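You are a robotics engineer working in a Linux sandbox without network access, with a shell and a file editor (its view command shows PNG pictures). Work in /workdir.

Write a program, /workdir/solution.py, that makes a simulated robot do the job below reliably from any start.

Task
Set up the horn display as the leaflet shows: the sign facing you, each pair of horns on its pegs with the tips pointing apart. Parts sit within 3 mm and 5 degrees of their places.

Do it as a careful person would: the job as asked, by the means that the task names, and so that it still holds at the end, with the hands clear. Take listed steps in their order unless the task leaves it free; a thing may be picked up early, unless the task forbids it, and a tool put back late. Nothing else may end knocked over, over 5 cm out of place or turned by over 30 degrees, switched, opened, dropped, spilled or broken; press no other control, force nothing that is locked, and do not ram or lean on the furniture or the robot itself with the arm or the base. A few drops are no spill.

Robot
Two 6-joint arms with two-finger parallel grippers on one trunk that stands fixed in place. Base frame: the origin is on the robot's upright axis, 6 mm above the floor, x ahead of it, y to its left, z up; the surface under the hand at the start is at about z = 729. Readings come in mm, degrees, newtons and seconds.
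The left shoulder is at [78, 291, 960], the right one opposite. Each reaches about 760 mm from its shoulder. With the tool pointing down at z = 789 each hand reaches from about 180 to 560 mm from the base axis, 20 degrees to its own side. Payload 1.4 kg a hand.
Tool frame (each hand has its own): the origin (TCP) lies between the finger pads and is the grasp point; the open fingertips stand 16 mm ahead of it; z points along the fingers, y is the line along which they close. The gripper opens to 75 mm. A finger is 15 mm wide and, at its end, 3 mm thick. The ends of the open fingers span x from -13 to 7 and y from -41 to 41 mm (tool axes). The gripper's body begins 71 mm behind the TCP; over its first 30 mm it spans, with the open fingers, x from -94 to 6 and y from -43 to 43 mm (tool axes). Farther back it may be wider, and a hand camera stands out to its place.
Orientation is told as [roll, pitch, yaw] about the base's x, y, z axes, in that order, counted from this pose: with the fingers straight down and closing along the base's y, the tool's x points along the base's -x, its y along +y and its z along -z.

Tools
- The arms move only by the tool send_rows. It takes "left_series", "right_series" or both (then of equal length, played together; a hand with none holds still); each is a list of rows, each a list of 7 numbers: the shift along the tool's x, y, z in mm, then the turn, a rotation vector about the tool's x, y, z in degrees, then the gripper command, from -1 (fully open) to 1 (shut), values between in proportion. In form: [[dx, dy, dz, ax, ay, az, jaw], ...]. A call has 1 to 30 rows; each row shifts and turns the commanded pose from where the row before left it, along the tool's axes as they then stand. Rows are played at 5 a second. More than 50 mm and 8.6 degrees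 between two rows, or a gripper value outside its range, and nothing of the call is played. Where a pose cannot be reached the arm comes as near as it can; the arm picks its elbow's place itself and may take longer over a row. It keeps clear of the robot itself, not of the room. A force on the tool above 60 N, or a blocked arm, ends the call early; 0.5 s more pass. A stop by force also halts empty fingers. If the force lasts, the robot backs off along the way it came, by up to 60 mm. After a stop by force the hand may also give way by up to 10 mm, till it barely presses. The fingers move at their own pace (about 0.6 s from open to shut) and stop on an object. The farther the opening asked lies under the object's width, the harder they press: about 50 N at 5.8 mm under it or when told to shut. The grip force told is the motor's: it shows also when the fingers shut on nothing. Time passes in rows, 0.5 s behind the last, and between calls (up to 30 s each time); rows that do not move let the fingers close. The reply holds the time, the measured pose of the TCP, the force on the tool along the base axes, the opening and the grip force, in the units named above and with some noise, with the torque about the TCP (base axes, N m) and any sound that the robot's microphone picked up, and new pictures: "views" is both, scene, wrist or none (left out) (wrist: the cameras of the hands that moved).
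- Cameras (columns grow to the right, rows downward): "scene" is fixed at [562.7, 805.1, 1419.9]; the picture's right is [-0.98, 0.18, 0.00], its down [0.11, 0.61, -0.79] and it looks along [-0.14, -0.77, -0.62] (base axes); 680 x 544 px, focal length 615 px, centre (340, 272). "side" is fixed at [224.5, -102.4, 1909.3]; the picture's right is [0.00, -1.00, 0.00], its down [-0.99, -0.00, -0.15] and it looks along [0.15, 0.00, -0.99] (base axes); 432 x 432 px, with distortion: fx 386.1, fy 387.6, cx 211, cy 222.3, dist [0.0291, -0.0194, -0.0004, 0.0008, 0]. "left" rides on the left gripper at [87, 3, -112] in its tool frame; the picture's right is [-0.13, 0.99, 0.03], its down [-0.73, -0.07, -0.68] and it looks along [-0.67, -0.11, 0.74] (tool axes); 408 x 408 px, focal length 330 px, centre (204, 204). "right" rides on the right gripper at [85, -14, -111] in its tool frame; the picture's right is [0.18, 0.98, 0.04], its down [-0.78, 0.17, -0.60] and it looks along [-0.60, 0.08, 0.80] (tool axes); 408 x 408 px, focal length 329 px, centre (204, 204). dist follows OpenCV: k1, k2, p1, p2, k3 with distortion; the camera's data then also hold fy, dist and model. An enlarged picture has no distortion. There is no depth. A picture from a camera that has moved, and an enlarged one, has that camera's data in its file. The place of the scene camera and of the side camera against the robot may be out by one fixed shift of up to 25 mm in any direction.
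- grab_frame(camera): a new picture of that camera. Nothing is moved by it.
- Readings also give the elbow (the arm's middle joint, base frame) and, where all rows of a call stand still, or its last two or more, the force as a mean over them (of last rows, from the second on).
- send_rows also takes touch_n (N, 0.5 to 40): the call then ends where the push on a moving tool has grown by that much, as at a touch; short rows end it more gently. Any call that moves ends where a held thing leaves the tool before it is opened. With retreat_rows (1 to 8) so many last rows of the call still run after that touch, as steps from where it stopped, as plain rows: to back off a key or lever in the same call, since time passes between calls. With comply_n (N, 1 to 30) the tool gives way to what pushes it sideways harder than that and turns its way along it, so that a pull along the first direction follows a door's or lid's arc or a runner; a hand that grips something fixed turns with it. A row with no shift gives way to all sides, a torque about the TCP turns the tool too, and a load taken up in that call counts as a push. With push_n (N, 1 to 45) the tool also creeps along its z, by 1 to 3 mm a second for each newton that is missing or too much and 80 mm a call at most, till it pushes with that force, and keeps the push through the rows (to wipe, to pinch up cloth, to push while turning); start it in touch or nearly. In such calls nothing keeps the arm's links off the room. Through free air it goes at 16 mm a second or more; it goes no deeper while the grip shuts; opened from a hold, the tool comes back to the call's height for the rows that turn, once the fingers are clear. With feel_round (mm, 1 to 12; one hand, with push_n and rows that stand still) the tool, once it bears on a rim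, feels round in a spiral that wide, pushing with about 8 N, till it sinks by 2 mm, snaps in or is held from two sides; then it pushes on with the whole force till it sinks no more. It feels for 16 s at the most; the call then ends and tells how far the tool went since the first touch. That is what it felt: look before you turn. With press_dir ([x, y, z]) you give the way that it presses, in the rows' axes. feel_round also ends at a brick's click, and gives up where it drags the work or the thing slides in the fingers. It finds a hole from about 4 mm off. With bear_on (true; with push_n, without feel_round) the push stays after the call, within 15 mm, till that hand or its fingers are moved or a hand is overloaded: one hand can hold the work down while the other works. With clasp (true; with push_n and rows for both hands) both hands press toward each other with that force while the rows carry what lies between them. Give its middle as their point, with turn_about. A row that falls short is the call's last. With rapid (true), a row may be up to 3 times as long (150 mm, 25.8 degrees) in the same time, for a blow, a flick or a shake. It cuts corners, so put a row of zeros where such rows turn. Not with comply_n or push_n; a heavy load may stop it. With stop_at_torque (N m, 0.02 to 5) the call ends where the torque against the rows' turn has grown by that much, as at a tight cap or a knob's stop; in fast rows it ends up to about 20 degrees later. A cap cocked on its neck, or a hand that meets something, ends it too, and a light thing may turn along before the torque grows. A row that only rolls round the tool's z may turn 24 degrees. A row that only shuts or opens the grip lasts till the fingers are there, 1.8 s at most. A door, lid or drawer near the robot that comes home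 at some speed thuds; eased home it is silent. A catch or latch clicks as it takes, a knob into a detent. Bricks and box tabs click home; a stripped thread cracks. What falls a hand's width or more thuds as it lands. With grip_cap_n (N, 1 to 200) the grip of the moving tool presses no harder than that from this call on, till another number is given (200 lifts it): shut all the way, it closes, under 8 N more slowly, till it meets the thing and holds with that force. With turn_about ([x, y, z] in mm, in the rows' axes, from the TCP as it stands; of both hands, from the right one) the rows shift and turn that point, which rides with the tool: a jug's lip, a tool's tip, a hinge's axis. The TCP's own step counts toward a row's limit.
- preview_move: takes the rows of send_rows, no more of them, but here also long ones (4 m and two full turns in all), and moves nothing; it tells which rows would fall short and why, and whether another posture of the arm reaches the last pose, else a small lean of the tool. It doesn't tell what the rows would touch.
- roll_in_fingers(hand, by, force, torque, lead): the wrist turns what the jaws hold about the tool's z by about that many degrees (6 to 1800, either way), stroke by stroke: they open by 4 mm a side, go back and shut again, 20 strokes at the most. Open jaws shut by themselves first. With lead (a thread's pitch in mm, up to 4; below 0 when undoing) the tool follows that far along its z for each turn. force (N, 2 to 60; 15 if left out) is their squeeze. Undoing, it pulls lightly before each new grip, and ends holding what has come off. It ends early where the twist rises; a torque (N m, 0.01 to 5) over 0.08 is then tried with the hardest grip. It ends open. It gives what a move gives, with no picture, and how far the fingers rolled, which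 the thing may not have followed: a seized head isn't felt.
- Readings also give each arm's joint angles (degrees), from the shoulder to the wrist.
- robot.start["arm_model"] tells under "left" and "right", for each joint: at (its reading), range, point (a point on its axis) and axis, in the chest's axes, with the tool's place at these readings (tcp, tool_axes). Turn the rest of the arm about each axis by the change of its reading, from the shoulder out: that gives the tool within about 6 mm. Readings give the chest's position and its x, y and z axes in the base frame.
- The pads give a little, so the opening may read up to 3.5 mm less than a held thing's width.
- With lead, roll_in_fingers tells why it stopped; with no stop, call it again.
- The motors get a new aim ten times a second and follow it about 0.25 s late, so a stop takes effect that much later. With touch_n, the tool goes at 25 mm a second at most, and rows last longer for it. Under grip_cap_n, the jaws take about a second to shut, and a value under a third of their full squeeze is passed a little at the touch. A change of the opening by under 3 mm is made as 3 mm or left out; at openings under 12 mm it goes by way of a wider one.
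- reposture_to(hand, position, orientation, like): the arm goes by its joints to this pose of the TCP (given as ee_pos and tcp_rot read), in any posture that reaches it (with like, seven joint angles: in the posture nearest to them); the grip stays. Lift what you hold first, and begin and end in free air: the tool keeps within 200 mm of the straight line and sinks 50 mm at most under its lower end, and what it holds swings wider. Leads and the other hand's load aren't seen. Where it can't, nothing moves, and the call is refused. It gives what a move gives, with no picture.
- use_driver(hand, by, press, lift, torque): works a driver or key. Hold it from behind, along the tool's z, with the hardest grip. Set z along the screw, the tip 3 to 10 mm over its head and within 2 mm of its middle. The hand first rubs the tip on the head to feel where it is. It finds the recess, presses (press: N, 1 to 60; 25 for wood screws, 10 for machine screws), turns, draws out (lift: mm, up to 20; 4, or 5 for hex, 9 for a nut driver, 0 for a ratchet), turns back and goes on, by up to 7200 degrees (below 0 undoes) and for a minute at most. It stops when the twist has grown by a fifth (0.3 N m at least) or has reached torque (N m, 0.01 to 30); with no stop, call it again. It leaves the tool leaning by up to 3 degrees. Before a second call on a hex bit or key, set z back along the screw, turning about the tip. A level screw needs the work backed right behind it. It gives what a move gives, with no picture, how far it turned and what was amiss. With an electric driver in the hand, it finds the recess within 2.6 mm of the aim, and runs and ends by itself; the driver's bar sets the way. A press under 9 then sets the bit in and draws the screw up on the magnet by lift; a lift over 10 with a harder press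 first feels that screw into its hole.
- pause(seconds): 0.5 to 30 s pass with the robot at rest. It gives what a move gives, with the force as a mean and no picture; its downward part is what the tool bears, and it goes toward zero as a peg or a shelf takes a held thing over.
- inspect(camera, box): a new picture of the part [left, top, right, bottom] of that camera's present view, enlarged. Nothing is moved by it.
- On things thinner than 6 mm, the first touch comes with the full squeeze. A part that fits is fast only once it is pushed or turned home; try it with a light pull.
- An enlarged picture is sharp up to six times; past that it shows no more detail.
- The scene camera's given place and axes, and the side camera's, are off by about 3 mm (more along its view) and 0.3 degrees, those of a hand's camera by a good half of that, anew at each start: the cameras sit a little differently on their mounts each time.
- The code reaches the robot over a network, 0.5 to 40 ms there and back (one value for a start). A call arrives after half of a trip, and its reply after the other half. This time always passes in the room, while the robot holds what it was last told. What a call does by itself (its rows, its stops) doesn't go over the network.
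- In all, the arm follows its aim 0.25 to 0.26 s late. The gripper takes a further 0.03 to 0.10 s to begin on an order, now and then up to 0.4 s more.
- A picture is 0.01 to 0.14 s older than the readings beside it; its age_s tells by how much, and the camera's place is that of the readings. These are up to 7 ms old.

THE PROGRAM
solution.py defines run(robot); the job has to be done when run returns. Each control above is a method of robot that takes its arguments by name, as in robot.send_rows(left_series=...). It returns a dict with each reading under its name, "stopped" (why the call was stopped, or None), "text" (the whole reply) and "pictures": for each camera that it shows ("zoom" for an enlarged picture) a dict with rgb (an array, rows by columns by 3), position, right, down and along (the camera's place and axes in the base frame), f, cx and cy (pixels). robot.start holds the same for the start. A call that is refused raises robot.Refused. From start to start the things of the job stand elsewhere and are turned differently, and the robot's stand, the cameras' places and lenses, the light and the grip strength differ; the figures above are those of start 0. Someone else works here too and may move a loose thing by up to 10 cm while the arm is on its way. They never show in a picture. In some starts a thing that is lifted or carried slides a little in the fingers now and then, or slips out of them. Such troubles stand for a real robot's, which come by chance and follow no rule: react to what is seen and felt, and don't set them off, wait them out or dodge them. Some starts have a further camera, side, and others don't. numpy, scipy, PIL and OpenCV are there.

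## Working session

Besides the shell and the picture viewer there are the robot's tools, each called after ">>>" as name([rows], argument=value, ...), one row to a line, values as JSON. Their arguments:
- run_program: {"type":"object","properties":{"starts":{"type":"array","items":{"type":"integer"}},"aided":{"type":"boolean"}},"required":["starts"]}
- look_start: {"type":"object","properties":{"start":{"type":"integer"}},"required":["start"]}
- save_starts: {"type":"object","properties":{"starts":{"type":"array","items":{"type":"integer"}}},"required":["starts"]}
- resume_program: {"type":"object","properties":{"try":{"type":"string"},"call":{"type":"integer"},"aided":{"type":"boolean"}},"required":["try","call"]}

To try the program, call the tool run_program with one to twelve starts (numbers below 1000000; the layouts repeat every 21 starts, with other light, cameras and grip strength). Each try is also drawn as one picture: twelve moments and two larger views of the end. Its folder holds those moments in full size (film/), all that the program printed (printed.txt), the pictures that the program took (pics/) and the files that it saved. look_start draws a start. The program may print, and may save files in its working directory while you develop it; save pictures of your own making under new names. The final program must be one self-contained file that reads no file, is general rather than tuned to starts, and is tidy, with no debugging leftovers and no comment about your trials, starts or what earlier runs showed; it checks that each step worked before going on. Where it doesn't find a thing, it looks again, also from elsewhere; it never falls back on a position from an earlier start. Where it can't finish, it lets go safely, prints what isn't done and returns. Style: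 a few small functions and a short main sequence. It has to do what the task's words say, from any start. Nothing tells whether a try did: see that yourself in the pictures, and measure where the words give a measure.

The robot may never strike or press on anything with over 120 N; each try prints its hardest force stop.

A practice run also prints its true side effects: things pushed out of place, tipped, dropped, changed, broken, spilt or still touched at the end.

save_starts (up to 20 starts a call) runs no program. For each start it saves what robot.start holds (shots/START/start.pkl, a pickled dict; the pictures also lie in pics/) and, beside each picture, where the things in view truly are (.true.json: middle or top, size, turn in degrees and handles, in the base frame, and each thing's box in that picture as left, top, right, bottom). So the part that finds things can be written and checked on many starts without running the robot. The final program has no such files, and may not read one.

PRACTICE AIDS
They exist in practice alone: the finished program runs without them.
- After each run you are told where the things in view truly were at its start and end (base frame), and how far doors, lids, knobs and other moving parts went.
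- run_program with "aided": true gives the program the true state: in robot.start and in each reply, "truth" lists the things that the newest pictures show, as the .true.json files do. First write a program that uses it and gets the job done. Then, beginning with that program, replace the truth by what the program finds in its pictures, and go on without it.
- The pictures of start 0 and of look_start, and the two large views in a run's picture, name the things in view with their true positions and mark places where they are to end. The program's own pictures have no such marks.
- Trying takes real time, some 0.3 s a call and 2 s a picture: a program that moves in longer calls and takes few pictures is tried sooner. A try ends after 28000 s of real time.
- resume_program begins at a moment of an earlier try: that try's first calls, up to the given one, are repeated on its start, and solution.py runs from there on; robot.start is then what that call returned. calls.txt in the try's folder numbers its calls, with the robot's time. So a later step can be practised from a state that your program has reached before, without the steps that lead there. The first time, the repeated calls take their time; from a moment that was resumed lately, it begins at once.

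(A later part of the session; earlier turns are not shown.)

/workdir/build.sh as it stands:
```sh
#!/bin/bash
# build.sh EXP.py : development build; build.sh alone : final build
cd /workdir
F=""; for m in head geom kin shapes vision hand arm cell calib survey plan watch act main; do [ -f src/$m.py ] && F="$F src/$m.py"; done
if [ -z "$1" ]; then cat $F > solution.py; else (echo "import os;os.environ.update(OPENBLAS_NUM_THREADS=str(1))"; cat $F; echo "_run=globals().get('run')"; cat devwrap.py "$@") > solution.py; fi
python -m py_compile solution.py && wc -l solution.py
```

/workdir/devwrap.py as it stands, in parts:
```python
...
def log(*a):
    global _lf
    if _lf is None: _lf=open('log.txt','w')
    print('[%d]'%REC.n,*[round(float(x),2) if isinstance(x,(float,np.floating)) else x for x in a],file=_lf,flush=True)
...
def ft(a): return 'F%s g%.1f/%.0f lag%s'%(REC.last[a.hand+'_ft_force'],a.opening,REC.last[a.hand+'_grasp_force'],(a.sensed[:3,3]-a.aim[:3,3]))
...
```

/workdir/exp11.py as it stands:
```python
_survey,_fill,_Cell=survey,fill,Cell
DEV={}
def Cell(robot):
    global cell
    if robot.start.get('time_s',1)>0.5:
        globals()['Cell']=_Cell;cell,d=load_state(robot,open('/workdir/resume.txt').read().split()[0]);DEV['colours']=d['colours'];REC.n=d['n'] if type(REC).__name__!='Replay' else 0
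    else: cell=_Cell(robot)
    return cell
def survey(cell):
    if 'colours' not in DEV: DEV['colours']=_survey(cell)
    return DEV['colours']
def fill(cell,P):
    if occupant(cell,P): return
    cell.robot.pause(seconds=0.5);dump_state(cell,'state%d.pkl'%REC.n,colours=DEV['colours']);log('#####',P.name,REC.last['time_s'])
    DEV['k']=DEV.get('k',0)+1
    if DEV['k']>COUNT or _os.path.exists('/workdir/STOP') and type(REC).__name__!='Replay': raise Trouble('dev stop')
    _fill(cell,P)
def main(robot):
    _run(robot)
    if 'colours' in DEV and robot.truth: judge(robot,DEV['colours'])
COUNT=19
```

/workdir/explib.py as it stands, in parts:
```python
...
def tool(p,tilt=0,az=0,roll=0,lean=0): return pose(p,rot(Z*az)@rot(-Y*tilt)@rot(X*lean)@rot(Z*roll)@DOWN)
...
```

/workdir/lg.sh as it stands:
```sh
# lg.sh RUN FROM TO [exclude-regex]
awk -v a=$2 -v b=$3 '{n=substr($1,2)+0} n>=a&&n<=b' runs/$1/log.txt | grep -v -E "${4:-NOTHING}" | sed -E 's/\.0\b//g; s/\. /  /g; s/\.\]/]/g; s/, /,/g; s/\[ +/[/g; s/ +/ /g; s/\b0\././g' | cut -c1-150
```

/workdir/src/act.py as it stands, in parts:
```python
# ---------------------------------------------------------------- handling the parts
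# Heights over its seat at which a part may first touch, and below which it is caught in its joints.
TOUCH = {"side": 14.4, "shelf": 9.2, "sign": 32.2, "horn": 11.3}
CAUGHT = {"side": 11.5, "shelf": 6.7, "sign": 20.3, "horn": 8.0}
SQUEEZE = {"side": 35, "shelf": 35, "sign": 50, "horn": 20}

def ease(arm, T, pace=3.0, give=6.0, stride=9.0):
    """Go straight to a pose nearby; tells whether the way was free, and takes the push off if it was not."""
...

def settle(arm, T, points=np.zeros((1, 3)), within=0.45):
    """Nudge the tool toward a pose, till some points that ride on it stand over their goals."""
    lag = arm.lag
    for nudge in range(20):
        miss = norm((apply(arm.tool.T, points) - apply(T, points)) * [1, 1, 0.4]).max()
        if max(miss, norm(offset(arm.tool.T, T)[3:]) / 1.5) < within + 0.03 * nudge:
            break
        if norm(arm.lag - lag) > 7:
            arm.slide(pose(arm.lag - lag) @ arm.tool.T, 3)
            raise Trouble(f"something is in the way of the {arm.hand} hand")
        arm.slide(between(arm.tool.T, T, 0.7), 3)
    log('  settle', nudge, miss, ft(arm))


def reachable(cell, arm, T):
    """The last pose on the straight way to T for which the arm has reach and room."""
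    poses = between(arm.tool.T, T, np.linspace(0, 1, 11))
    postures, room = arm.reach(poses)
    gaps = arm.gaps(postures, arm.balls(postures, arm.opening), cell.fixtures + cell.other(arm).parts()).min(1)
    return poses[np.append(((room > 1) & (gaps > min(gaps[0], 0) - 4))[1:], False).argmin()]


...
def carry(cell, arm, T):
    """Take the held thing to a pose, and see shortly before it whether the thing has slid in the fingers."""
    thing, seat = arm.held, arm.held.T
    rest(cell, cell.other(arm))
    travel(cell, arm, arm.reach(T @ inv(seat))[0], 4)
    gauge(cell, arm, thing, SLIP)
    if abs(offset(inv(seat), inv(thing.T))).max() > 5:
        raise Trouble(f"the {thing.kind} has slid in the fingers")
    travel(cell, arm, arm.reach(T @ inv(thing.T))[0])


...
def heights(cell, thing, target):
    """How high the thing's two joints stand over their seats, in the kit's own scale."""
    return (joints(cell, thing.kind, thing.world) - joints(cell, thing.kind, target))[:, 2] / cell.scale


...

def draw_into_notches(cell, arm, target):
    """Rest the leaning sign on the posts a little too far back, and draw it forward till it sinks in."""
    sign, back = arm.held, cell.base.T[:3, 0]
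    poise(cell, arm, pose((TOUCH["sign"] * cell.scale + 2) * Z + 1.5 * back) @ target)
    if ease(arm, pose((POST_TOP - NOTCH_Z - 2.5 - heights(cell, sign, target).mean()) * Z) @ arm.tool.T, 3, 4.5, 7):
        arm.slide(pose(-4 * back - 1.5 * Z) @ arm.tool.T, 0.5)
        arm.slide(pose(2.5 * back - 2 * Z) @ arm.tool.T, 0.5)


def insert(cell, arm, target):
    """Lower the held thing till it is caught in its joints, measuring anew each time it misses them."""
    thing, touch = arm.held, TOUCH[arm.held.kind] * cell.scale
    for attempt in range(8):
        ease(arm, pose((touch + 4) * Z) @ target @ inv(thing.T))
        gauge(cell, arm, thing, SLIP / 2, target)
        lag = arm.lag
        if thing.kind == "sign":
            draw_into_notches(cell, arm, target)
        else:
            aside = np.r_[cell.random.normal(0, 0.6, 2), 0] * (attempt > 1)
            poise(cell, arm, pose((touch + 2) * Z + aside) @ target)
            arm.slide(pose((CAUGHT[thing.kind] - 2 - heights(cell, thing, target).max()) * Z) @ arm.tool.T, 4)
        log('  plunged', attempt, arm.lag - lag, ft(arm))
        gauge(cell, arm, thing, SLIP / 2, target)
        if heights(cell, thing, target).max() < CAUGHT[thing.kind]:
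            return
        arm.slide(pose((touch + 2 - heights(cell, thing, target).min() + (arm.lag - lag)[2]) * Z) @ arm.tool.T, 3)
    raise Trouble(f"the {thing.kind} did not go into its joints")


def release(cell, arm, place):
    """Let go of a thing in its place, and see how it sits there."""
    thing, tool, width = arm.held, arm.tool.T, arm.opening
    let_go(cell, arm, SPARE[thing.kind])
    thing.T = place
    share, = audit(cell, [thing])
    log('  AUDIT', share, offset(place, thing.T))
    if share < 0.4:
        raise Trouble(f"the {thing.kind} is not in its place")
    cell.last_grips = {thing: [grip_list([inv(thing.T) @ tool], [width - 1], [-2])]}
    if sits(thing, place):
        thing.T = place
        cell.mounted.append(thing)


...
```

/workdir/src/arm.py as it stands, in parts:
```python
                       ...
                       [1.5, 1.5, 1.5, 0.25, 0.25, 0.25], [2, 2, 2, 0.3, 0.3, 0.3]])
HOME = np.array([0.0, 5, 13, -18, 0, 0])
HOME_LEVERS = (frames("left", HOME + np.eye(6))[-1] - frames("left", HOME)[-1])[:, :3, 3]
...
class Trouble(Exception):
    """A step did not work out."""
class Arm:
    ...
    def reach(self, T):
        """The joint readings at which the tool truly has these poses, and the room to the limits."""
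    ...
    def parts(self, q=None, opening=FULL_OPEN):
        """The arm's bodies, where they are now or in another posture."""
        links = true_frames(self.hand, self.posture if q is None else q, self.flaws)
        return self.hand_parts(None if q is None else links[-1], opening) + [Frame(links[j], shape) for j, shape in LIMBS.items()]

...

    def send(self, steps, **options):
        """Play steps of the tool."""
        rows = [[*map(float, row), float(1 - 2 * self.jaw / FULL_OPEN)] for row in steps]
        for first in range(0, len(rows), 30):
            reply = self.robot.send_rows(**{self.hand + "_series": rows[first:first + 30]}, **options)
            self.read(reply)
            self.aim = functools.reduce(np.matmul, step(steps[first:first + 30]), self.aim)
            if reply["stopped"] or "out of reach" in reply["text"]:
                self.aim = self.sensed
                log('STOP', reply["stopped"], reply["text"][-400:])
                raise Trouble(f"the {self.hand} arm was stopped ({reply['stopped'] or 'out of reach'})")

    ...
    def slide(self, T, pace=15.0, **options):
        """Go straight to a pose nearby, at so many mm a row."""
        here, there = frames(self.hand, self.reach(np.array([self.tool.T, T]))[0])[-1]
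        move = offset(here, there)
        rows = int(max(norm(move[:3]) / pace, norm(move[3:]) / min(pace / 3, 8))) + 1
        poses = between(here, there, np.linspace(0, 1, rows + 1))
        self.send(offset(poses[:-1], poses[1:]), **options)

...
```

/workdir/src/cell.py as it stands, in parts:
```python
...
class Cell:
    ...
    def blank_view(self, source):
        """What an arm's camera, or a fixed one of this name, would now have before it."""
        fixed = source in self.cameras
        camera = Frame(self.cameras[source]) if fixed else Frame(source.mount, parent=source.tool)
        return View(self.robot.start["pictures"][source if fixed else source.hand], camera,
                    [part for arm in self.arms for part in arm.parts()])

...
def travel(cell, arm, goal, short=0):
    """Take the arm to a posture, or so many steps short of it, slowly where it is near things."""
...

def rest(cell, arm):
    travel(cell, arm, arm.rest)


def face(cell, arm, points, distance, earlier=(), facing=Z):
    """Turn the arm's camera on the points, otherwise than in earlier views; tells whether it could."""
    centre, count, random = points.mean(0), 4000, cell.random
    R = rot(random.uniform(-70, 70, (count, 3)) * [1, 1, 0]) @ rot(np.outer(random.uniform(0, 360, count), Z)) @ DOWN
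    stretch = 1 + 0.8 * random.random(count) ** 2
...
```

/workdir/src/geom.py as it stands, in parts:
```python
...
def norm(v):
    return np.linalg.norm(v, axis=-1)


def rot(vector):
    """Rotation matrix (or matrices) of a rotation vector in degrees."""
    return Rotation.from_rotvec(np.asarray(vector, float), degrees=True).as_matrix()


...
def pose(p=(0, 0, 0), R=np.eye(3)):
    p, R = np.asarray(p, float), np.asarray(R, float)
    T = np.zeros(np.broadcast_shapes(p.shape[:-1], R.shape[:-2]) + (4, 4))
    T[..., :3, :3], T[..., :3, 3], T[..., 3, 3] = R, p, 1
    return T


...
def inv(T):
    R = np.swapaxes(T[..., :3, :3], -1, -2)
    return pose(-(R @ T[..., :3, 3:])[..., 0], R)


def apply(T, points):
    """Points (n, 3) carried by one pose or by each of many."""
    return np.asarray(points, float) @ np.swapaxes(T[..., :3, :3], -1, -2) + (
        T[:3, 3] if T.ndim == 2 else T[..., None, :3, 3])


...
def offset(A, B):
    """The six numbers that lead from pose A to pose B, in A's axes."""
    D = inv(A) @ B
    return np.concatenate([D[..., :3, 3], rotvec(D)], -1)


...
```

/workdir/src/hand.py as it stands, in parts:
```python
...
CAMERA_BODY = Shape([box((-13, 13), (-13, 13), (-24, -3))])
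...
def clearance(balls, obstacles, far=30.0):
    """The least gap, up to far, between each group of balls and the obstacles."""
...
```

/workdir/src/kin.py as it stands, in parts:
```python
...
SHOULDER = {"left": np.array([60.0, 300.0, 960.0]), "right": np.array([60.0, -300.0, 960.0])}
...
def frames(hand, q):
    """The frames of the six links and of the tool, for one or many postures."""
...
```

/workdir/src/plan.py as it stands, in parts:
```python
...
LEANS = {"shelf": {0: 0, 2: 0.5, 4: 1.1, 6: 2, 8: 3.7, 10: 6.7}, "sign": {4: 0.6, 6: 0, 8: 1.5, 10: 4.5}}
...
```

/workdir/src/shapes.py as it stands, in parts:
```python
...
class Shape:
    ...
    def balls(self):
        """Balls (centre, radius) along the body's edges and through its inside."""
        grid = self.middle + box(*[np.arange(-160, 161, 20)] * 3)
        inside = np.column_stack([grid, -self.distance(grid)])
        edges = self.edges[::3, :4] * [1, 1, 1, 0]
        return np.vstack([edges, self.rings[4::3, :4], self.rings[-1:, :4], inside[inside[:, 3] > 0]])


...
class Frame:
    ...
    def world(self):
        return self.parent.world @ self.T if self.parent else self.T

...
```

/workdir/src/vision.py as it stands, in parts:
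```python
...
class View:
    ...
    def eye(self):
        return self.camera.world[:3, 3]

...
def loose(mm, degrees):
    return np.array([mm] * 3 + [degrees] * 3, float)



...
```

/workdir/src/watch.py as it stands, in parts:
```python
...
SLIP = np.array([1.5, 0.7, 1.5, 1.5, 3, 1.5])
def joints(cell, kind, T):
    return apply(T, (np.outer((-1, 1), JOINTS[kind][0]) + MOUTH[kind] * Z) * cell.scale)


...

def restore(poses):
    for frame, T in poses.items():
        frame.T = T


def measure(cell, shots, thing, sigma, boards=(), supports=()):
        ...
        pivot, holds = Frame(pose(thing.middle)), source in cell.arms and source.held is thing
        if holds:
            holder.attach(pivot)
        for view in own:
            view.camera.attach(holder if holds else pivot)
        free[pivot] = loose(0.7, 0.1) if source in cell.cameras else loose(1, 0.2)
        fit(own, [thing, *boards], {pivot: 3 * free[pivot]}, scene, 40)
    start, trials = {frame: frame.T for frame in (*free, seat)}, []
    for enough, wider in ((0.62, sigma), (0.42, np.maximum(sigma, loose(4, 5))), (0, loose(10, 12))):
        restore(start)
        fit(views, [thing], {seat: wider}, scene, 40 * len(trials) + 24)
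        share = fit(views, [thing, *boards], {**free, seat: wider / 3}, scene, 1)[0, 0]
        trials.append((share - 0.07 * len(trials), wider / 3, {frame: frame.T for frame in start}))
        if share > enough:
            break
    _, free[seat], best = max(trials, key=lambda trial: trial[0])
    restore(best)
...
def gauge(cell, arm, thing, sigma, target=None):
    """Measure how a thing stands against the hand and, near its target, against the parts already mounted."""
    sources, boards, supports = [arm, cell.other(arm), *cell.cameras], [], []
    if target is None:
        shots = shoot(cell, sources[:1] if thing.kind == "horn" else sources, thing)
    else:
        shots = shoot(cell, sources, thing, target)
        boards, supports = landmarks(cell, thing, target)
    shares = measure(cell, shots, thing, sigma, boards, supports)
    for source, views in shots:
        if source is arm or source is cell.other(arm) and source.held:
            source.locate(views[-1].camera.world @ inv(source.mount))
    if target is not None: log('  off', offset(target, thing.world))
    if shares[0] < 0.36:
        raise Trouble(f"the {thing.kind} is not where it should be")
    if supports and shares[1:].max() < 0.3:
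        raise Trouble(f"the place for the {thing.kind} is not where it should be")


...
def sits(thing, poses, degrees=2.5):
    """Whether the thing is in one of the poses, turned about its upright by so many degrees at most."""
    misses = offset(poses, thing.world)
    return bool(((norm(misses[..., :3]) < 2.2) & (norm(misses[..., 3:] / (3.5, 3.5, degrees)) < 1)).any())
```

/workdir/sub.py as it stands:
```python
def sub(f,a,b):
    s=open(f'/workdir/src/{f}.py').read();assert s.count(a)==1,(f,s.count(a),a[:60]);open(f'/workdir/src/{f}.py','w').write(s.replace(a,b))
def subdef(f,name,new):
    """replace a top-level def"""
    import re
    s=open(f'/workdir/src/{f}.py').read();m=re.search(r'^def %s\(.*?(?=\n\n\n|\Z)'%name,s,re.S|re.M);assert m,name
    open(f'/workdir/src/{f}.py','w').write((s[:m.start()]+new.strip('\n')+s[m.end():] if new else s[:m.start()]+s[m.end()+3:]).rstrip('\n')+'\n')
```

```bash
cd /workdir
cat > tmp/a.py <<'E'
from sub import *
sub('cell',"""                    [part for arm in self.arms for part in arm.parts()])""","""                    [part for arm in self.arms for part in arm.parts() if arm is not source or part.shape is not CAMERA_BODY])""")
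subdef('cell','rest','''
def rest(cell, arm):
    """Take the arm to its resting posture, swung outward if the other arm or its load is in the way."""
    other, swings = cell.other(arm), np.sign(SHOULDER[arm.hand][1]) * np.arange(0, 91, 15)
    postures = arm.rest + np.outer(swings, np.eye(6)[0])
    gaps = clearance(arm.balls(postures, arm.opening, arm.held), other.parts() + [other.held] * bool(other.held))
    travel(cell, arm, postures[np.argmax(gaps > 8)])
''')
sub('arm','''    def send(self, steps''','''    def drift(self, point):
        """How far a point on the tool skids sideways for each mm that it is pressed down on a smooth face."""
        moved = frames(self.hand, self.posture + np.eye(6))[-1] - frames(self.hand, self.posture)[-1]
        levers = apply(moved @ inv(self.tool.T), [point])[:, 0]
        give = SOFTNESS * levers[:, 2] @ levers
        return give / give[2] - Z

    def send(self, steps''')
sub('arm','''HOME = np.array(''','''SOFTNESS = np.array([1, 1, 1, 9, 9, 9])
HOME = np.array(''')
sub('act','''# Heights over its seat at which a part may first touch, and below which it is caught in its joints.
TOUCH = {"side": 14.4, "shelf": 9.2, "sign": 32.2, "horn": 11.3}
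CAUGHT = {"side": 11.5, "shelf": 6.7, "sign": 20.3, "horn": 8.0}
''','''# The heights over its seat at which a part may come to rest on a rim.
RIMS = {"side": [14.4], "shelf": [9.2], "sign": [32.2, 22.9], "horn": [11.0]}
''')
sub('act','''    travel(cell, arm, arm.reach(T @ inv(seat))[0], 4)
''','''    travel(cell, arm, arm.reach(T @ inv(seat))[0], 4)
    rest(cell, cell.other(arm))
''')
subdef('act','heights','''
def misses(cell, thing, target):
    """How far the thing's two joints are from their seats."""
    return joints(cell, thing.kind, thing.world) - joints(cell, thing.kind, target)
''')
subdef('act','poise','')
subdef('act','draw_into_notches','''
def work_in(cell, arm, depth):
    """Lower the held thing slowly, circling and swivelling it a little so that it finds its joints."""
    ends, t = joints(cell, arm.held.kind, arm.held.world), np.linspace(0, 1, 49)
    middle, angle, swing = ends.mean(0), 16 * np.pi * t, np.minimum(8 * t * (1 - t), 1)
    shifts = 2 * swing[:, None] * np.column_stack([np.cos(angle), np.sin(angle), 0 * t]) - np.outer(depth * t, Z)
    shifts -= np.outer(np.maximum(depth * (t - 1) + 4, 0) / 2, arm.drift(middle))
    poses = pose(middle + shifts, rot(np.outer(0.5 * swing * np.sin(0.6 * angle), Z))) @ pose(-middle) @ arm.tool.T
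    arm.send(offset(poses[:-1], poses[1:]))
''')
subdef('act','insert','''
def insert(cell, arm, target, rim):
    """Lower the held thing past a rim of its joints, measuring anew each time it stays on it."""
    thing = arm.held
    for attempt in range(8):
        ease(arm, pose((rim + 3) * Z) @ target @ inv(thing.T))
        gauge(cell, arm, thing, SLIP / 2, target)
        aside = np.r_[cell.random.normal(0, 0.7, 2), 0] * (attempt > 1)
        settle(arm, pose((rim + 2) * Z + aside) @ target @ inv(thing.T), joints(cell, thing.kind, thing.T))
        lag = arm.lag
        work_in(cell, arm, misses(cell, thing, target)[:, 2].max() - rim + 5.5)
        gauge(cell, arm, thing, SLIP / 2, target)
        left, push = misses(cell, thing, target), arm.lag - lag
        log('  PLUNGED', attempt, left.ravel(), 'rim', rim, 'push', push, 'drift', arm.drift(thing.world[:3, 3])[:2], ft(arm))
        if left[:, 2].max() < rim - 2.7 and norm(left[:, :2]).max() < 3:
            return arm.slide(pose(push * [1, 1, 0]) @ arm.tool.T, 3)
        arm.slide(pose(push + (rim + 2 - left[:, 2].min()) * Z) @ arm.tool.T, 3)
    raise Trouble(f"the {thing.kind} did not go into its joints")
''')
sub('act','''    insert(cell, arm, target)
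    ease(arm, reachable(cell, arm, pose(heights(cell, thing, target).mean() * Z) @ place @ inv(thing.T)), 2)
    ease(arm, reachable(cell, arm, pose(-(heights(cell, thing, place).max() + 2.5) * Z) @ arm.tool.T), 2, 3, 7)
''','''    for rim in RIMS[thing.kind]:
        insert(cell, arm, target, rim * cell.scale)
    if thing.kind in LEANS:
        ease(arm, reachable(cell, arm, thing.world @ inv(tilt) @ inv(thing.T)), 2)
    ease(arm, reachable(cell, arm, pose(-(misses(cell, thing, place)[:, 2].max() + 1) * Z) @ arm.tool.T), 2, 3, 7)
''')
sub('act',"within=0.45","within=0.6")
sub('watch',"""    for enough, wider in ((0.62, sigma), (0.42, np.maximum(sigma, loose(4, 5))), (0, loose(10, 12))):""","""    for enough, wider in ((0.6, sigma), (credible(thing) + 0.07, np.maximum(sigma, loose(4, 5))), (0, loose(10, 12))):""")
sub('watch',"shares[0] < 0.36","shares[0] < credible(thing)")
sub('watch','''def restore(''','''def credible(thing):
    """The least share of a thing's edges that the pictures show where it truly is."""
    return 0.36 if thing.kind == "horn" else 0.46


def restore(''')
sub('watch','''    misses = offset(poses, thing.world)
    return bool(((norm(misses[..., :3]) < 2.2) & (norm(misses[..., 3:] / (3.5, 3.5, degrees)) < 1)).any())''','''    errors = offset(poses, thing.world)
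    return bool(((norm(errors[..., :3]) < 2.2) & (norm(errors[..., 3:] / (3.5, 3.5, degrees)) < 1)).any())''')
sub('act',"if share < 0.4:","if share < credible(thing):")
E
python - < tmp/a.py && bash build.sh exp11.py
```

```text
2196 solution.py
```

>>> run_program(starts=[2,7,14], aided=true)

```text
start 2: the program ran to its end; ended at 780 s after 697 calls; force stops 0; side effects: ds sign is still touched; picture: runs/021_start2/film.png
truly, at the start (base frame, mm): stepped side middle [506.0, 3.0, 823.0], turned 84.0 degrees; peg shelf middle [320.0, -6.0, 763.0], turned 84.0 degrees; stepped side middle [457.0, -386.0, 823.0], turned 87.0 degrees; peg shelf middle [288.0, -323.0, 763.0], turned -96.0 degrees; stall sign middle [358.0, -170.0, 781.0], turned 84.0 degrees; black stall horn middle [339.0, -444.0, 777.0], turned -34.0 degrees; black stall horn middle [399.0, -434.0, 777.0], turned -108.0 degrees; red stall horn middle [377.0, -602.0, 767.0], turned 113.0 degrees; red stall horn middle [412.0, 249.0, 767.0], turned -92.0 degrees; blue stall horn middle [329.0, 185.0, 777.0], turned -119.0 degrees; blue stall horn middle [391.0, 6.0, 777.0], turned -117.0 degrees; green stall horn middle [557.0, 127.0, 777.0], turned 3.0 degrees; green stall horn middle [528.0, -519.0, 777.0], turned -106.0 degrees; white stall horn middle [363.0, -511.0, 777.0], turned -140.0 degrees; white stall horn middle [456.0, 116.0, 777.0], turned -164.0 degrees; gold stall horn middle [549.0, 188.0, 777.0], turned -160.0 degrees
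truly, at the end (base frame, mm): stepped side middle [492.0, -307.0, 827.0], turned -96.0 degrees; peg shelf middle [465.0, -180.0, 808.0], turned 84.0 degrees; stepped side middle [517.0, -62.0, 827.0], turned -96.0 degrees; peg shelf middle [517.0, -185.0, 850.0], turned 85.0 degrees; stall sign middle [235.0, -521.0, 1179.0], turned -89.0 degrees; black stall horn middle [339.0, -444.0, 777.0], turned -34.0 degrees; black stall horn middle [399.0, -434.0, 777.0], turned -108.0 degrees; red stall horn middle [377.0, -602.0, 767.0], turned 113.0 degrees; red stall horn middle [412.0, 249.0, 767.0], turned -92.0 degrees; blue stall horn middle [329.0, 185.0, 777.0], turned -119.0 degrees; blue stall horn middle [391.0, 6.0, 777.0], turned -117.0 degrees; green stall horn middle [557.0, 127.0, 777.0], turned 3.0 degrees; green stall horn middle [528.0, -519.0, 777.0], turned -106.0 degrees; white stall horn middle [363.0, -511.0, 777.0], turned -140.0 degrees; white stall horn middle [456.0, 116.0, 777.0], turned -164.0 degrees; gold stall horn middle [549.0, 188.0, 777.0], turned -160.0 degrees
At the sign: the sign did not go into its joints.
At the sign: the sign is not where it should be.
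At the sign: the sign is not where it should be.
At the sign: the sign is not where it should be.
Not done: sign, left black horn, right red horn, right black horn, left red horn, left blue horn, right green horn, right blue horn, left green horn, left white horn, right gold horn, right white horn, left gold horn.
TRUE 0/-0 0/-0 1/-0 2/1 535/7t62 371/-102 373/-61 320/78 425/119 144/-111 270/80 185/69 322/-100 209/-158 472/26 265/22 417/-154
calls 697 real 1297 cpu 173 MB 215

start 7: the program ran to its end; ended at 867 s after 777 calls; force stops 0; side effects: ds sign is still touched; picture: runs/021_start7/film.png
truly, at the start (base frame, mm): stepped side middle [481.0, 327.0, 830.0], turned 101.0 degrees; peg shelf middle [288.0, 263.0, 768.0], turned 104.0 degrees; stepped side middle [554.0, -50.0, 830.0], turned -79.0 degrees; peg shelf middle [355.0, -65.0, 768.0], turned 104.0 degrees; stall sign middle [387.0, 113.0, 787.0], turned 101.0 degrees; black stall horn middle [559.0, 399.0, 783.0], turned -56.0 degrees; black stall horn middle [655.0, -121.0, 783.0], turned -22.0 degrees; gold stall horn middle [368.0, 416.0, 783.0], turned -27.0 degrees; gold stall horn middle [539.0, -106.0, 783.0], turned -109.0 degrees; red stall horn middle [356.0, 482.0, 783.0], turned 172.0 degrees; red stall horn middle [273.0, 440.0, 783.0], turned -21.0 degrees; green stall horn middle [450.0, 504.0, 783.0], turned -145.0 degrees; green stall horn middle [353.0, 286.0, 783.0], turned 105.0 degrees; white stall horn middle [674.0, -274.0, 773.0], turned 167.0 degrees; white stall horn middle [486.0, -296.0, 773.0], turned 110.0 degrees; blue stall horn middle [640.0, -184.0, 783.0], turned 106.0 degrees
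truly, at the end (base frame, mm): stepped side middle [562.0, 20.0, 835.0], turned -78.0 degrees; peg shelf middle [549.0, 147.0, 858.0], turned 102.0 degrees; stepped side middle [511.0, 268.0, 835.0], turned -78.0 degrees; peg shelf middle [496.0, 135.0, 815.0], turned 102.0 degrees; stall sign middle [405.0, 63.0, 1045.0], turned -94.0 degrees; black stall horn middle [559.0, 399.0, 783.0], turned -56.0 degrees; black stall horn middle [655.0, -121.0, 783.0], turned -22.0 degrees; gold stall horn middle [368.0, 416.0, 783.0], turned -27.0 degrees; gold stall horn middle [539.0, -106.0, 783.0], turned -109.0 degrees; red stall horn middle [356.0, 482.0, 783.0], turned 172.0 degrees; red stall horn middle [273.0, 440.0, 783.0], turned -21.0 degrees; green stall horn middle [450.0, 504.0, 783.0], turned -145.0 degrees; green stall horn middle [353.0, 286.0, 783.0], turned 105.0 degrees; white stall horn middle [674.0, -274.0, 773.0], turned 167.0 degrees; white stall horn middle [486.0, -296.0, 773.0], turned 110.0 degrees; blue stall horn middle [640.0, -184.0, 783.0], turned 106.0 degrees
At the left side: the side is not where it should be.
At the left side: the side is not where it should be.
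At the left side: the side is not where it should be.
At the left side: the side is not where it should be.
At the left side: the side is not where it should be.
At the left side: the side has slid in the fingers.
At the sign: something is in the way of the left hand.
At the sign: the sign is not where it should be.
At the sign: the sign is not where it should be.
At the sign: the sign is not where it should be.
Not done: sign, left black horn, right gold horn, right black horn, left gold horn, left red horn, right green horn, right red horn, left green horn, left white horn, right blue horn, right white horn, left blue horn.
TRUE 0/0 0/0 1/0 1/0 241/-16t10 199/-68 199/59 247/112 247/-121 294/160 293/-87 349/-20 242/93 512/98 286/-86 454/-82 338/94
calls 777 real 1550 cpu 205 MB 215

start 14: the program ran to its end; ended at 1845 s after 1745 calls; force stops 0; side effects: none; picture: runs/021_start14/film.png
truly, at the start (base frame, mm): stepped side middle [550.0, 170.0, 823.0], turned 90.0 degrees; peg shelf middle [345.0, 155.0, 759.0], turned 93.0 degrees; stepped side middle [568.0, -199.0, 823.0], turned 92.0 degrees; peg shelf middle [357.0, -168.0, 759.0], turned 98.0 degrees; stall sign middle [422.0, -5.0, 778.0], turned 92.0 degrees; black stall horn middle [702.0, 395.0, 741.0], turned 115.0 degrees; black stall horn middle [346.0, 374.0, 774.0], turned -41.0 degrees; gold stall horn middle [387.0, -385.0, 774.0], turned -87.0 degrees; gold stall horn middle [497.0, -407.0, 774.0], turned 64.0 degrees; red stall horn middle [561.0, 253.0, 774.0], turned 171.0 degrees; red stall horn middle [484.0, 390.0, 774.0], turned 72.0 degrees; green stall horn middle [521.0, -361.0, 774.0], turned -140.0 degrees; green stall horn middle [588.0, -313.0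, 774.0], turned 134.0 degrees; white stall horn middle [612.0, 361.0, 774.0], turned -75.0 degrees; white stall horn middle [452.0, -238.0, 774.0], turned 84.0 degrees; blue stall horn middle [747.0, -391.0, 741.0], turned 119.0 degrees
truly, at the end (base frame, mm): stepped side middle [573.0, 132.0, 828.0], turned -88.0 degrees; peg shelf middle [591.0, 0.0, 852.0], turned 92.0 degrees; stepped side middle [583.0, -131.0, 828.0], turned -88.0 degrees; peg shelf middle [535.0, -2.0, 807.0], turned 92.0 degrees; stall sign middle [633.0, 2.0, 913.0], turned -88.0 degrees; black stall horn middle [702.0, 395.0, 741.0], turned 115.0 degrees; black stall horn middle [587.0, 92.0, 884.0], turned 4.0 degrees; gold stall horn middle [594.0, -91.0, 884.0], turned -178.0 degrees; gold stall horn middle [592.0, -32.0, 884.0], turned 3.0 degrees; red stall horn middle [534.0, 30.0, 839.0], turned -176.0 degrees; red stall horn middle [532.0, 90.0, 839.0], turned 3.0 degrees; green stall horn middle [539.0, -93.0, 839.0], turned -175.0 degrees; green stall horn middle [536.0, -34.0, 839.0], turned 1.0 degrees; white stall horn middle [477.0, 88.0, 794.0], turned 3.0 degrees; white stall horn middle [479.0, 29.0, 794.0], turned -176.0 degrees; blue stall horn middle [747.0, -391.0, 741.0], turned 119.0 degrees
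At the right side: something is in the way of the right hand.
At the right side: something is in the way of the right hand.
At the sign: the sign is not where it should be.
At the left green horn: the right arm was stopped (stopped in row 1 (right hand): the held thing left the tool; the commanded pose is now the measured one).
At the left green horn: the horn is not where it should be.
At the left green horn: the horn is not where it should be.
At the left green horn: the horn is not where it should be.
At the left green horn: the horn is not where it should be.
At the left green horn: the horn is not where it should be.
At the left green horn: the right arm was stopped (stopped in row 5 (right hand): the held thing left the tool; the commanded pose is now the measured one).
At the right blue horn: the right arm was stopped (stopped in row 1 (left hand): the held thing left the tool; the commanded pose is now the measured one).
At the right blue horn: the horn is not where it should be.
Giving up: dev stop.
Not done: right black horn, left blue horn.
TRUE 0/-0 0/-0 1/-0 1/-0 1/-0 1/2 0/-0 59/-178 1/1 1/1 1/3 1/2 1/-1 1/1 400/-63t107 1/2 448/117t107
calls 1745 real 3012 cpu 174 MB 210
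```

```bash
cd /workdir
bash lg.sh 021_start2 110 700 'ease|meas|settle| off |grip|home' | cut -c1-125
```

```text
[110] ##### left side 166.5
[110] == mount 4.2 right side [51.2 -8 102.3] [0 6.7 -7.4] [0 0 0]
[151] PLUNGED 0 [3.9 -.7 6.8 3.9 -.3 7.1] rim 14.01 push [1.7 .3 -.6] drift [.4 .6] F[-.1,-.2,-1.9] g25.7/33 lag[1 .9 -1.7]
[163] PLUNGED 1 [2.6 -.6 7.8 2.6 -.6 8.4] rim 14.01 push [.1 -.3 -.1] drift [.5 .6] F[-.2,-.2,-1.5] g25.7/33 lag[-.4 1.1 -.8]
[171] AUDIT .67 [-.3 -.2 -0 -.1 .1 -0 ]
[172] ##### right side 225.1
[172] == hand over 4.37 left side [54.4 -0 106.3] [-9.5 0 -3.1] [0 0 0]
[220] == mount .3 right side [-2 -.1 62.7] [6.7 -0 -7.5] [0 0 0]
[247] PLUNGED 0 [-.5 -.2 8.3 -.5 -.1 8.7] rim 14.01 push [1 .2 .4] drift [1.2 -0 ] F[.4,-.5,.4] g7.8/44 lag[-1.6 2.4 -1.5]
[255] AUDIT .74 [-.4 -.2 .1 -.2 0 -.1]
[256] ##### lower shelf 298.4
[256] == mount 1.38 right shelf [-0 .8 5.1] [0 -.9 -10 ] [0 0 0]
[305] PLUNGED 0 [.6 0 3.6 .4 0 2.7] rim 8.95 push [1 1.2 .6] drift [.8 .1] F[.1,.1,-.7] g48.2/30 lag[-0 3.8 -.6]
[315] AUDIT .69 [-.6 .1 0 -0 .1 0 ]
[316] ##### upper shelf 343.3
[316] == mount 1.94 right shelf [0 0 7.1] [0 0 -10] [0 0 0]
[367] PLUNGED 0 [.7 .3 3 -.1 .4 5.9] rim 8.95 push [-.4 1.1 1.2] drift [.5 -0 ] F[-1,-.3,-.9] g48.1/32 lag[-2.6 4.9 -2.4]
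[378] AUDIT .68 [.2 .4 .6 .1 -0 .1]
[379] ##### sign 396
[379] == mount 1.03 right sign [0 -1.2 48.6] [-0 3.1 -9.5] [0 -6 0]
[433] PLUNGED 0 [.1 -.9 23 -.4 -.8 24.6] rim 31.34 push [-.6 -.4 -.8] drift [.5 .4] F[-1.4,.1,-1.2] g4.9/56 lag[-2.6 2.4 -3.1
[453] PLUNGED 0 [2.9 .3 21.6 .4 .6 21.1] rim 22.29 push [.8 .1 4.3] drift [.6 .4] F[-1.8,0,3.5] g4.9/56 lag[-2 2.2 .8]
[471] PLUNGED 1 [2.9 -1.4 22.1 2.6 -1.3 22.6] rim 22.29 push [1.8 -1 4.8] drift [.6 .4] F[-.5,.1,8.9] g4.9/56 lag[-1.1 2.4 2.
[488] PLUNGED 2 [1.4 -1 22.7 .2 -.9 21.1] rim 22.29 push [.6 -.4 4.3] drift [.6 .4] F[-2.8,.2,8.2] g4.9/56 lag[-1.6 1.4 2.6]
[507] PLUNGED 3 [4 -.6 22.1 3.4 -.6 22.7] rim 22.29 push [1.9 -.6 4.9] drift [.6 .4] F[-2.7,.1,4.9] g4.9/56 lag[-1.6 2.8 2.5]
[526] PLUNGED 4 [2.5 -.8 21.8 2.4 -.8 22.6] rim 22.29 push [1.5 -0 4.3] drift [.6 .4] F[.3,.8,9.2] g4.9/56 lag[-1.5 2.5 2 ]
[542] PLUNGED 5 [1.2 -1.1 22.8 .3 -1.1 19.7] rim 22.29 push [.1 0 3.2] drift [.6 .4] F[0,.4,2.4] g4.9/56 lag[-2.6 2.6 -.3]
[557] PLUNGED 6 [3.1 -1.6 22.7 3.7 -1.6 22.6] rim 22.29 push [.6 -.3 3.8] drift [.5 .4] F[-1.5,.5,5.5] g4.9/56 lag[-2.4 2.2 1
[573] PLUNGED 7 [.9 .1 21.8 -.1 .3 21.7] rim 22.29 push [.6 -.6 4.4] drift [.6 .4] F[-2,.4,4.8] g4.9/56 lag[-2.1 .5 -.4]
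[574] TROUBLE the sign did not go into its joints
[582] follow_base .5 [.1 .5 -.4 .2 .1 -.1] .54
[582] == mount 1.55 right sign [0 -3.7 47.8] [0 3.3 -9.4] [0 -6 0]
[610] PLUNGED 0 [1.6 -.3 32.7 1.1 .6 27.6] rim 31.34 push [1.3 -2.4 2.8] drift [.5 .4] F[-2.9,.2,4.2] g4.9/56 lag[-2.6 -.3 -1
[640] PLUNGED 1 [-1.5 -2.5 25.1 2.8 5.5 27.3] rim 31.34 push [.3 -.8 .4] drift [.5 .4] F[.9,.6,0] g4.9/56 lag[-3.9 1.3 -5.4]
[647] TROUBLE the sign is not where it should be
[655] follow_base .48 [.1 .4 -.3 .2 .2 -.1] .52
[655] == mount 2.15 right sign [-6.9 -8.6 59.1] [1.7 3.1 -10.7] [0 -6 0]
[661] TROUBLE the sign is not where it should be
[674] follow_base .51 [.1 .2 -.4 .1 .3 -0 ] .53
[674] == mount 1.35 right sign [-28.7 -12.1 95 ] [3.8 4.3 -13.3] [0 -6 0]
[680] TROUBLE the sign is not where it should be
[691] follow_base .52 [.2 .2 .4 -.1 -.4 -0 ] .54
[691] NO MOVE
[691] NO MOVE
[691] NO MOVE
[691] NO MOVE
[691] NO MOVE
[691] NO MOVE
[691] NO MOVE
[691] NO MOVE
[691] == set down inf right sign [-215.7 -94.9 463.9] [13 9 -28.9] [0 0 0]
[691] == set down inf right sign [-215.7 -94.9 463.9] [13 9 -28.9] [0 0 0]
[691] == set down inf right sign [-215.7 -94.9 463.9] [13 9 -28.9] [0 0 0]
[692] ##### sign 719.2
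[692] NO MOVE
[692] NO MOVE
[692] NO MOVE
[692] NO MOVE
[692] NO MOVE
[692] NO MOVE
[692] NO MOVE
[692] NO MOVE
[692] NO MOVE
[692] NO MOVE
[692] NO MOVE
[692] NO MOVE
[692] == set down inf right sign [-215.7 -94.9 463.9] [13 9 -28.9] [0 0 0]
[692] == set down inf right sign [-215.7 -94.9 463.9] [13 9 -28.9] [0 0 0]
[692] == set down inf right sign [-215.7 -94.9 463.9] [13 9 -28.9] [0 0 0]
[693] ##### sign 750.2
[693] NO MOVE
[693] NO MOVE
[693] NO MOVE
[693] NO MOVE
[693] NO MOVE
[693] NO MOVE
[693] NO MOVE
[693] NO MOVE
[693] NO MOVE
[693] NO MOVE
[693] NO MOVE
[693] NO MOVE
[693] == set down inf right sign [-215.7 -94.9 463.9] [13 9 -28.9] [0 0 0]
[693] == set down inf right sign [-215.7 -94.9 463.9] [13 9 -28.9] [0 0 0]
[693] == set down inf right sign [-215.7 -94.9 463.9] [13 9 -28.9] [0 0 0]
[693] == set down inf right sign [-215.7 -94.9 463.9] [13 9 -28.9] [0 0 0]
[693] == set down inf right sign [-215.7 -94.9 463.9] [13 9 -28.9] [0 0 0]
[693] == set down inf right sign [-215.7 -94.9 463.9] [13 9 -28.9] [0 0 0]
```

```bash
cd /workdir && bash lg.sh 021_start7 110 200 'ease|settle| off |grip|home|NO MOVE|inf' | cut -c1-110; bash lg.sh 021_start7 200 777 'ease|meas|settle| off |grip|home|NO MOVE|inf|follow|AUDIT' | cut -c1-100 | head -40
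```

```text
[110] ##### left side 199.5
[110] == mount 1.88 left side [-2.7 0 64.9] [6.7 0 -7.4] [0 0 0]
[115] meas side [.67] [[.67,426]] seat [-0 0 -.1 0 0 0 ] piv [2.2 2.4 -.8]
[120] meas side [.68] [[.68,318]] seat [0 0 -.1 -0 -0 -0 ] piv [-1.3 -2.1 .5]
[129] meas side [.39,.34,.23] [[.39,263]] seat [1.1 .5 .3 .4 -1 .2] piv [.7 -.3 .9]
[129] TROUBLE the side is not where it should be
[137] follow_base .66 [-.1 0 -.7 .2 .7 0 ] .69
[137] == mount .25 left side [-2.5 -.5 65.7] [6.6 0 -7.5] [0 0 0]
[141] meas side [.29,.22,.25] [[.28,484]] seat [-1.6 -.1 .4 .1 .7 -.1] piv [-1.5 -.2 -.7]
[141] TROUBLE the side is not where it should be
[149] follow_base .6 [-.1 .1 -.5 0 .7 .1] .61
[149] == mount 1.04 left side [-4.1 -.4 64.9] [6.7 .1 -7.4] [0 0 0]
[153] meas side [.27,.22,.19] [[.27,478]] seat [-.5 -.1 .7 -.1 .9 .1] piv [-.9 -0 .2]
[153] TROUBLE the side is not where it should be
[161] follow_base .6 [-.1 .1 -.6 -.1 .7 .1] .61
[161] == mount 1.87 left side [-4.9 -.3 65 ] [6.8 0 -7.3] [0 0 0]
[165] meas side [.25,.18,.23] [[.24,367]] seat [-.9 -.3 .9 .2 -1.8 .3] piv [-1.3 0 -.1]
[165] TROUBLE the side is not where it should be
[173] follow_base .61 [-.1 .1 -.6 -0 .7 .1] .62
[173] == mount 2.68 left side [-6.2 -0 65.1] [6.6 .1 -7.5] [0 0 0]
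[177] meas side [.27,.18,.18] [[.27,461]] seat [-.1 .3 .7 .6 .5 -.4] piv [-.4 -.3 .5]
[177] TROUBLE the side is not where it should be
[185] follow_base .62 [-.1 .1 -.5 0 .7 .1] .63
[185] == mount 3.46 left side [-6.7 -.3 65.6] [6.6 .2 -7.5] [0 0 0]
[189] meas side [.26,.27,.45] [[.59,527]] seat [5.4 -.2 13.5 -1 12 -.1] piv [-4.1 -.9 15.1]
[189] TROUBLE the side has slid in the fingers
[197] follow_base .63 [-.1 .1 -.6 0 .7 .1] .64
[197] == hand over 7.79 left side [-14.3 -.1 77.9] [8 0 -6] [0 0 0]
[224] == hand over 5.08 right side [-11.7 .1 18.2] [-9.2 0 4 ] [0 0 0]
[252] == mount 1.4 left side [51.7 -.2 88.7] [3.1 -0 -9.5] [0 0 0]
[276] PLUNGED 0 [.2 .2 9 .2 .4 9 ] rim 14.38 push [.4 -.5 -.4] drift [.5 -.1] F[.1,-.1,-.5] g8.5/31 
[285] ##### right side 337.1
[285] == hand over 6.42 left side [55.4 -0 86.9] [-8.7 0 -5 ] [0 0 0]
[333] == mount .88 right side [-2.5 .1 64.8] [6.7 0 -7.5] [0 0 0]
[350] PLUNGED 0 [2.1 .4 8.3 2.1 .7 9.4] rim 14.38 push [2.4 .9 .2] drift [.8 .4] F[-.2,-.2,-.6] g8/4
[358] ##### lower shelf 403.6
[358] == mount 1.98 left shelf [-0 -11.9 4.5] [0 -3.4 -9.4] [0 0 0]
[419] PLUNGED 0 [-.3 .6 5.1 -.1 .7 4.9] rim 9.19 push [.4 -.1 1.4] drift [.6 -.2] F[-.7,.7,-.3] g49.
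[429] ##### upper shelf 453.7
[429] == mount 3.19 left shelf [-0 48.7 4.2] [0 -4.2 -9.1] [0 0 0]
[488] PLUNGED 0 [-.5 .7 .6 -1.1 .6 1.4] rim 9.19 push [-.1 -.8 -1.3] drift [.5 -.4] F[1.7,.5,-.3] g4
[499] ##### sign 500
[499] == mount 3.02 left sign [0 36.8 33.9] [-0 -2.1 -9.8] [0 -6 0]
[546] PLUNGED 0 [.9 1.1 27.1 -.5 .8 27.1] rim 32.15 push [0 -1 .1] drift [.4 -.4] F[1.1,0,-.1] g5/53
[557] PLUNGED 0 [-.6 -.9 24.4 .4 -.8 16.3] rim 22.86 push [1.1 -2.8 3.4] drift [.4 -.4] F[2.1,-.5,1.
[569] PLUNGED 1 [-.4 -1.6 25.2 -.3 -1.6 19.3] rim 22.86 push [.2 -2 3.5] drift [.4 -.4] F[-1.4,-.2,.
[583] PLUNGED 2 [-.4 -1.7 25.7 -.1 -1.8 16.4] rim 22.86 push [1.4 -2.7 2.8] drift [.4 -.4] F[-2.3,-.
[597] PLUNGED 3 [-.1 -1.3 28 -.3 -1.6 18 ] rim 22.86 push [1.9 -3.5 4.3] drift [.5 -.4] F[-.2,.2,1.4
[615] PLUNGED 4 [-.5 -1.3 26.2 -1.1 -1.5 22.3] rim 22.86 push [-.1 -1 5.5] drift [.5 -.4] F[-.9,-.1,
[631] PLUNGED 5 [-.7 -1.3 25.4 -1.1 -1.3 23.3] rim 22.86 push [-.4 -1.6 5.5] drift [.5 -.4] F[-1.2,-
[646] PLUNGED 6 [-.6 -1.3 23.8 -.8 -1.4 23.1] rim 22.86 push [-.9 -.7 5 ] drift [.5 -.4] F[-1.6,0,8.
[661] TROUBLE something is in the way of the left hand
[670] == mount 2.2 left sign [-.1 34.7 32.2] [.3 -1.8 -9.8] [0 -6 0]
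[693] PLUNGED 0 [-1.1 1.4 29.4 -.1 1.4 27.9] rim 32.15 push [-.3 -.8 1.1] drift [.5 -.4] F[-1.7,.6,-
[707] PLUNGED 0 [-2.2 -.6 23.6 1.5 -1.5 21.8] rim 22.86 push [.5 -.2 4.8] drift [.5 -.4] F[.4,.8,7.9
[737] TROUBLE the sign is not where it should be
[744] == hand over 5.21 left sign [10.6 32.6 31.3] [-1.6 -2 -9.7] [0 0 0]
[749] TROUBLE the sign is not where it should be
[756] == hand over 4.93 left sign [31.2 28.1 32.3] [-3.3 -2.2 -9.4] [0 0 0]
[762] TROUBLE the sign is not where it should be
[772] ##### sign 805.5
[772] == set down 1.05 left sign [157.2 75.9 57.6] [-8.5 -2.9 -10 ] [0 0 0]
[773] ##### sign 836.5
[773] == set down 8.04 left sign [157.2 75.9 57.6] [-8.5 -2.9 -10 ] [0 0 0]
[773] == set down .68 left sign [157.2 75.9 57.6] [-8.5 -2.9 -10 ] [0 0 0]
[773] == set down .69 left sign [157.2 75.9 57.6] [-8.5 -2.9 -10 ] [0 0 0]
[773] == set down 12.61 left sign [157.2 75.9 57.6] [-8.5 -2.9 -10 ] [0 0 0]
```

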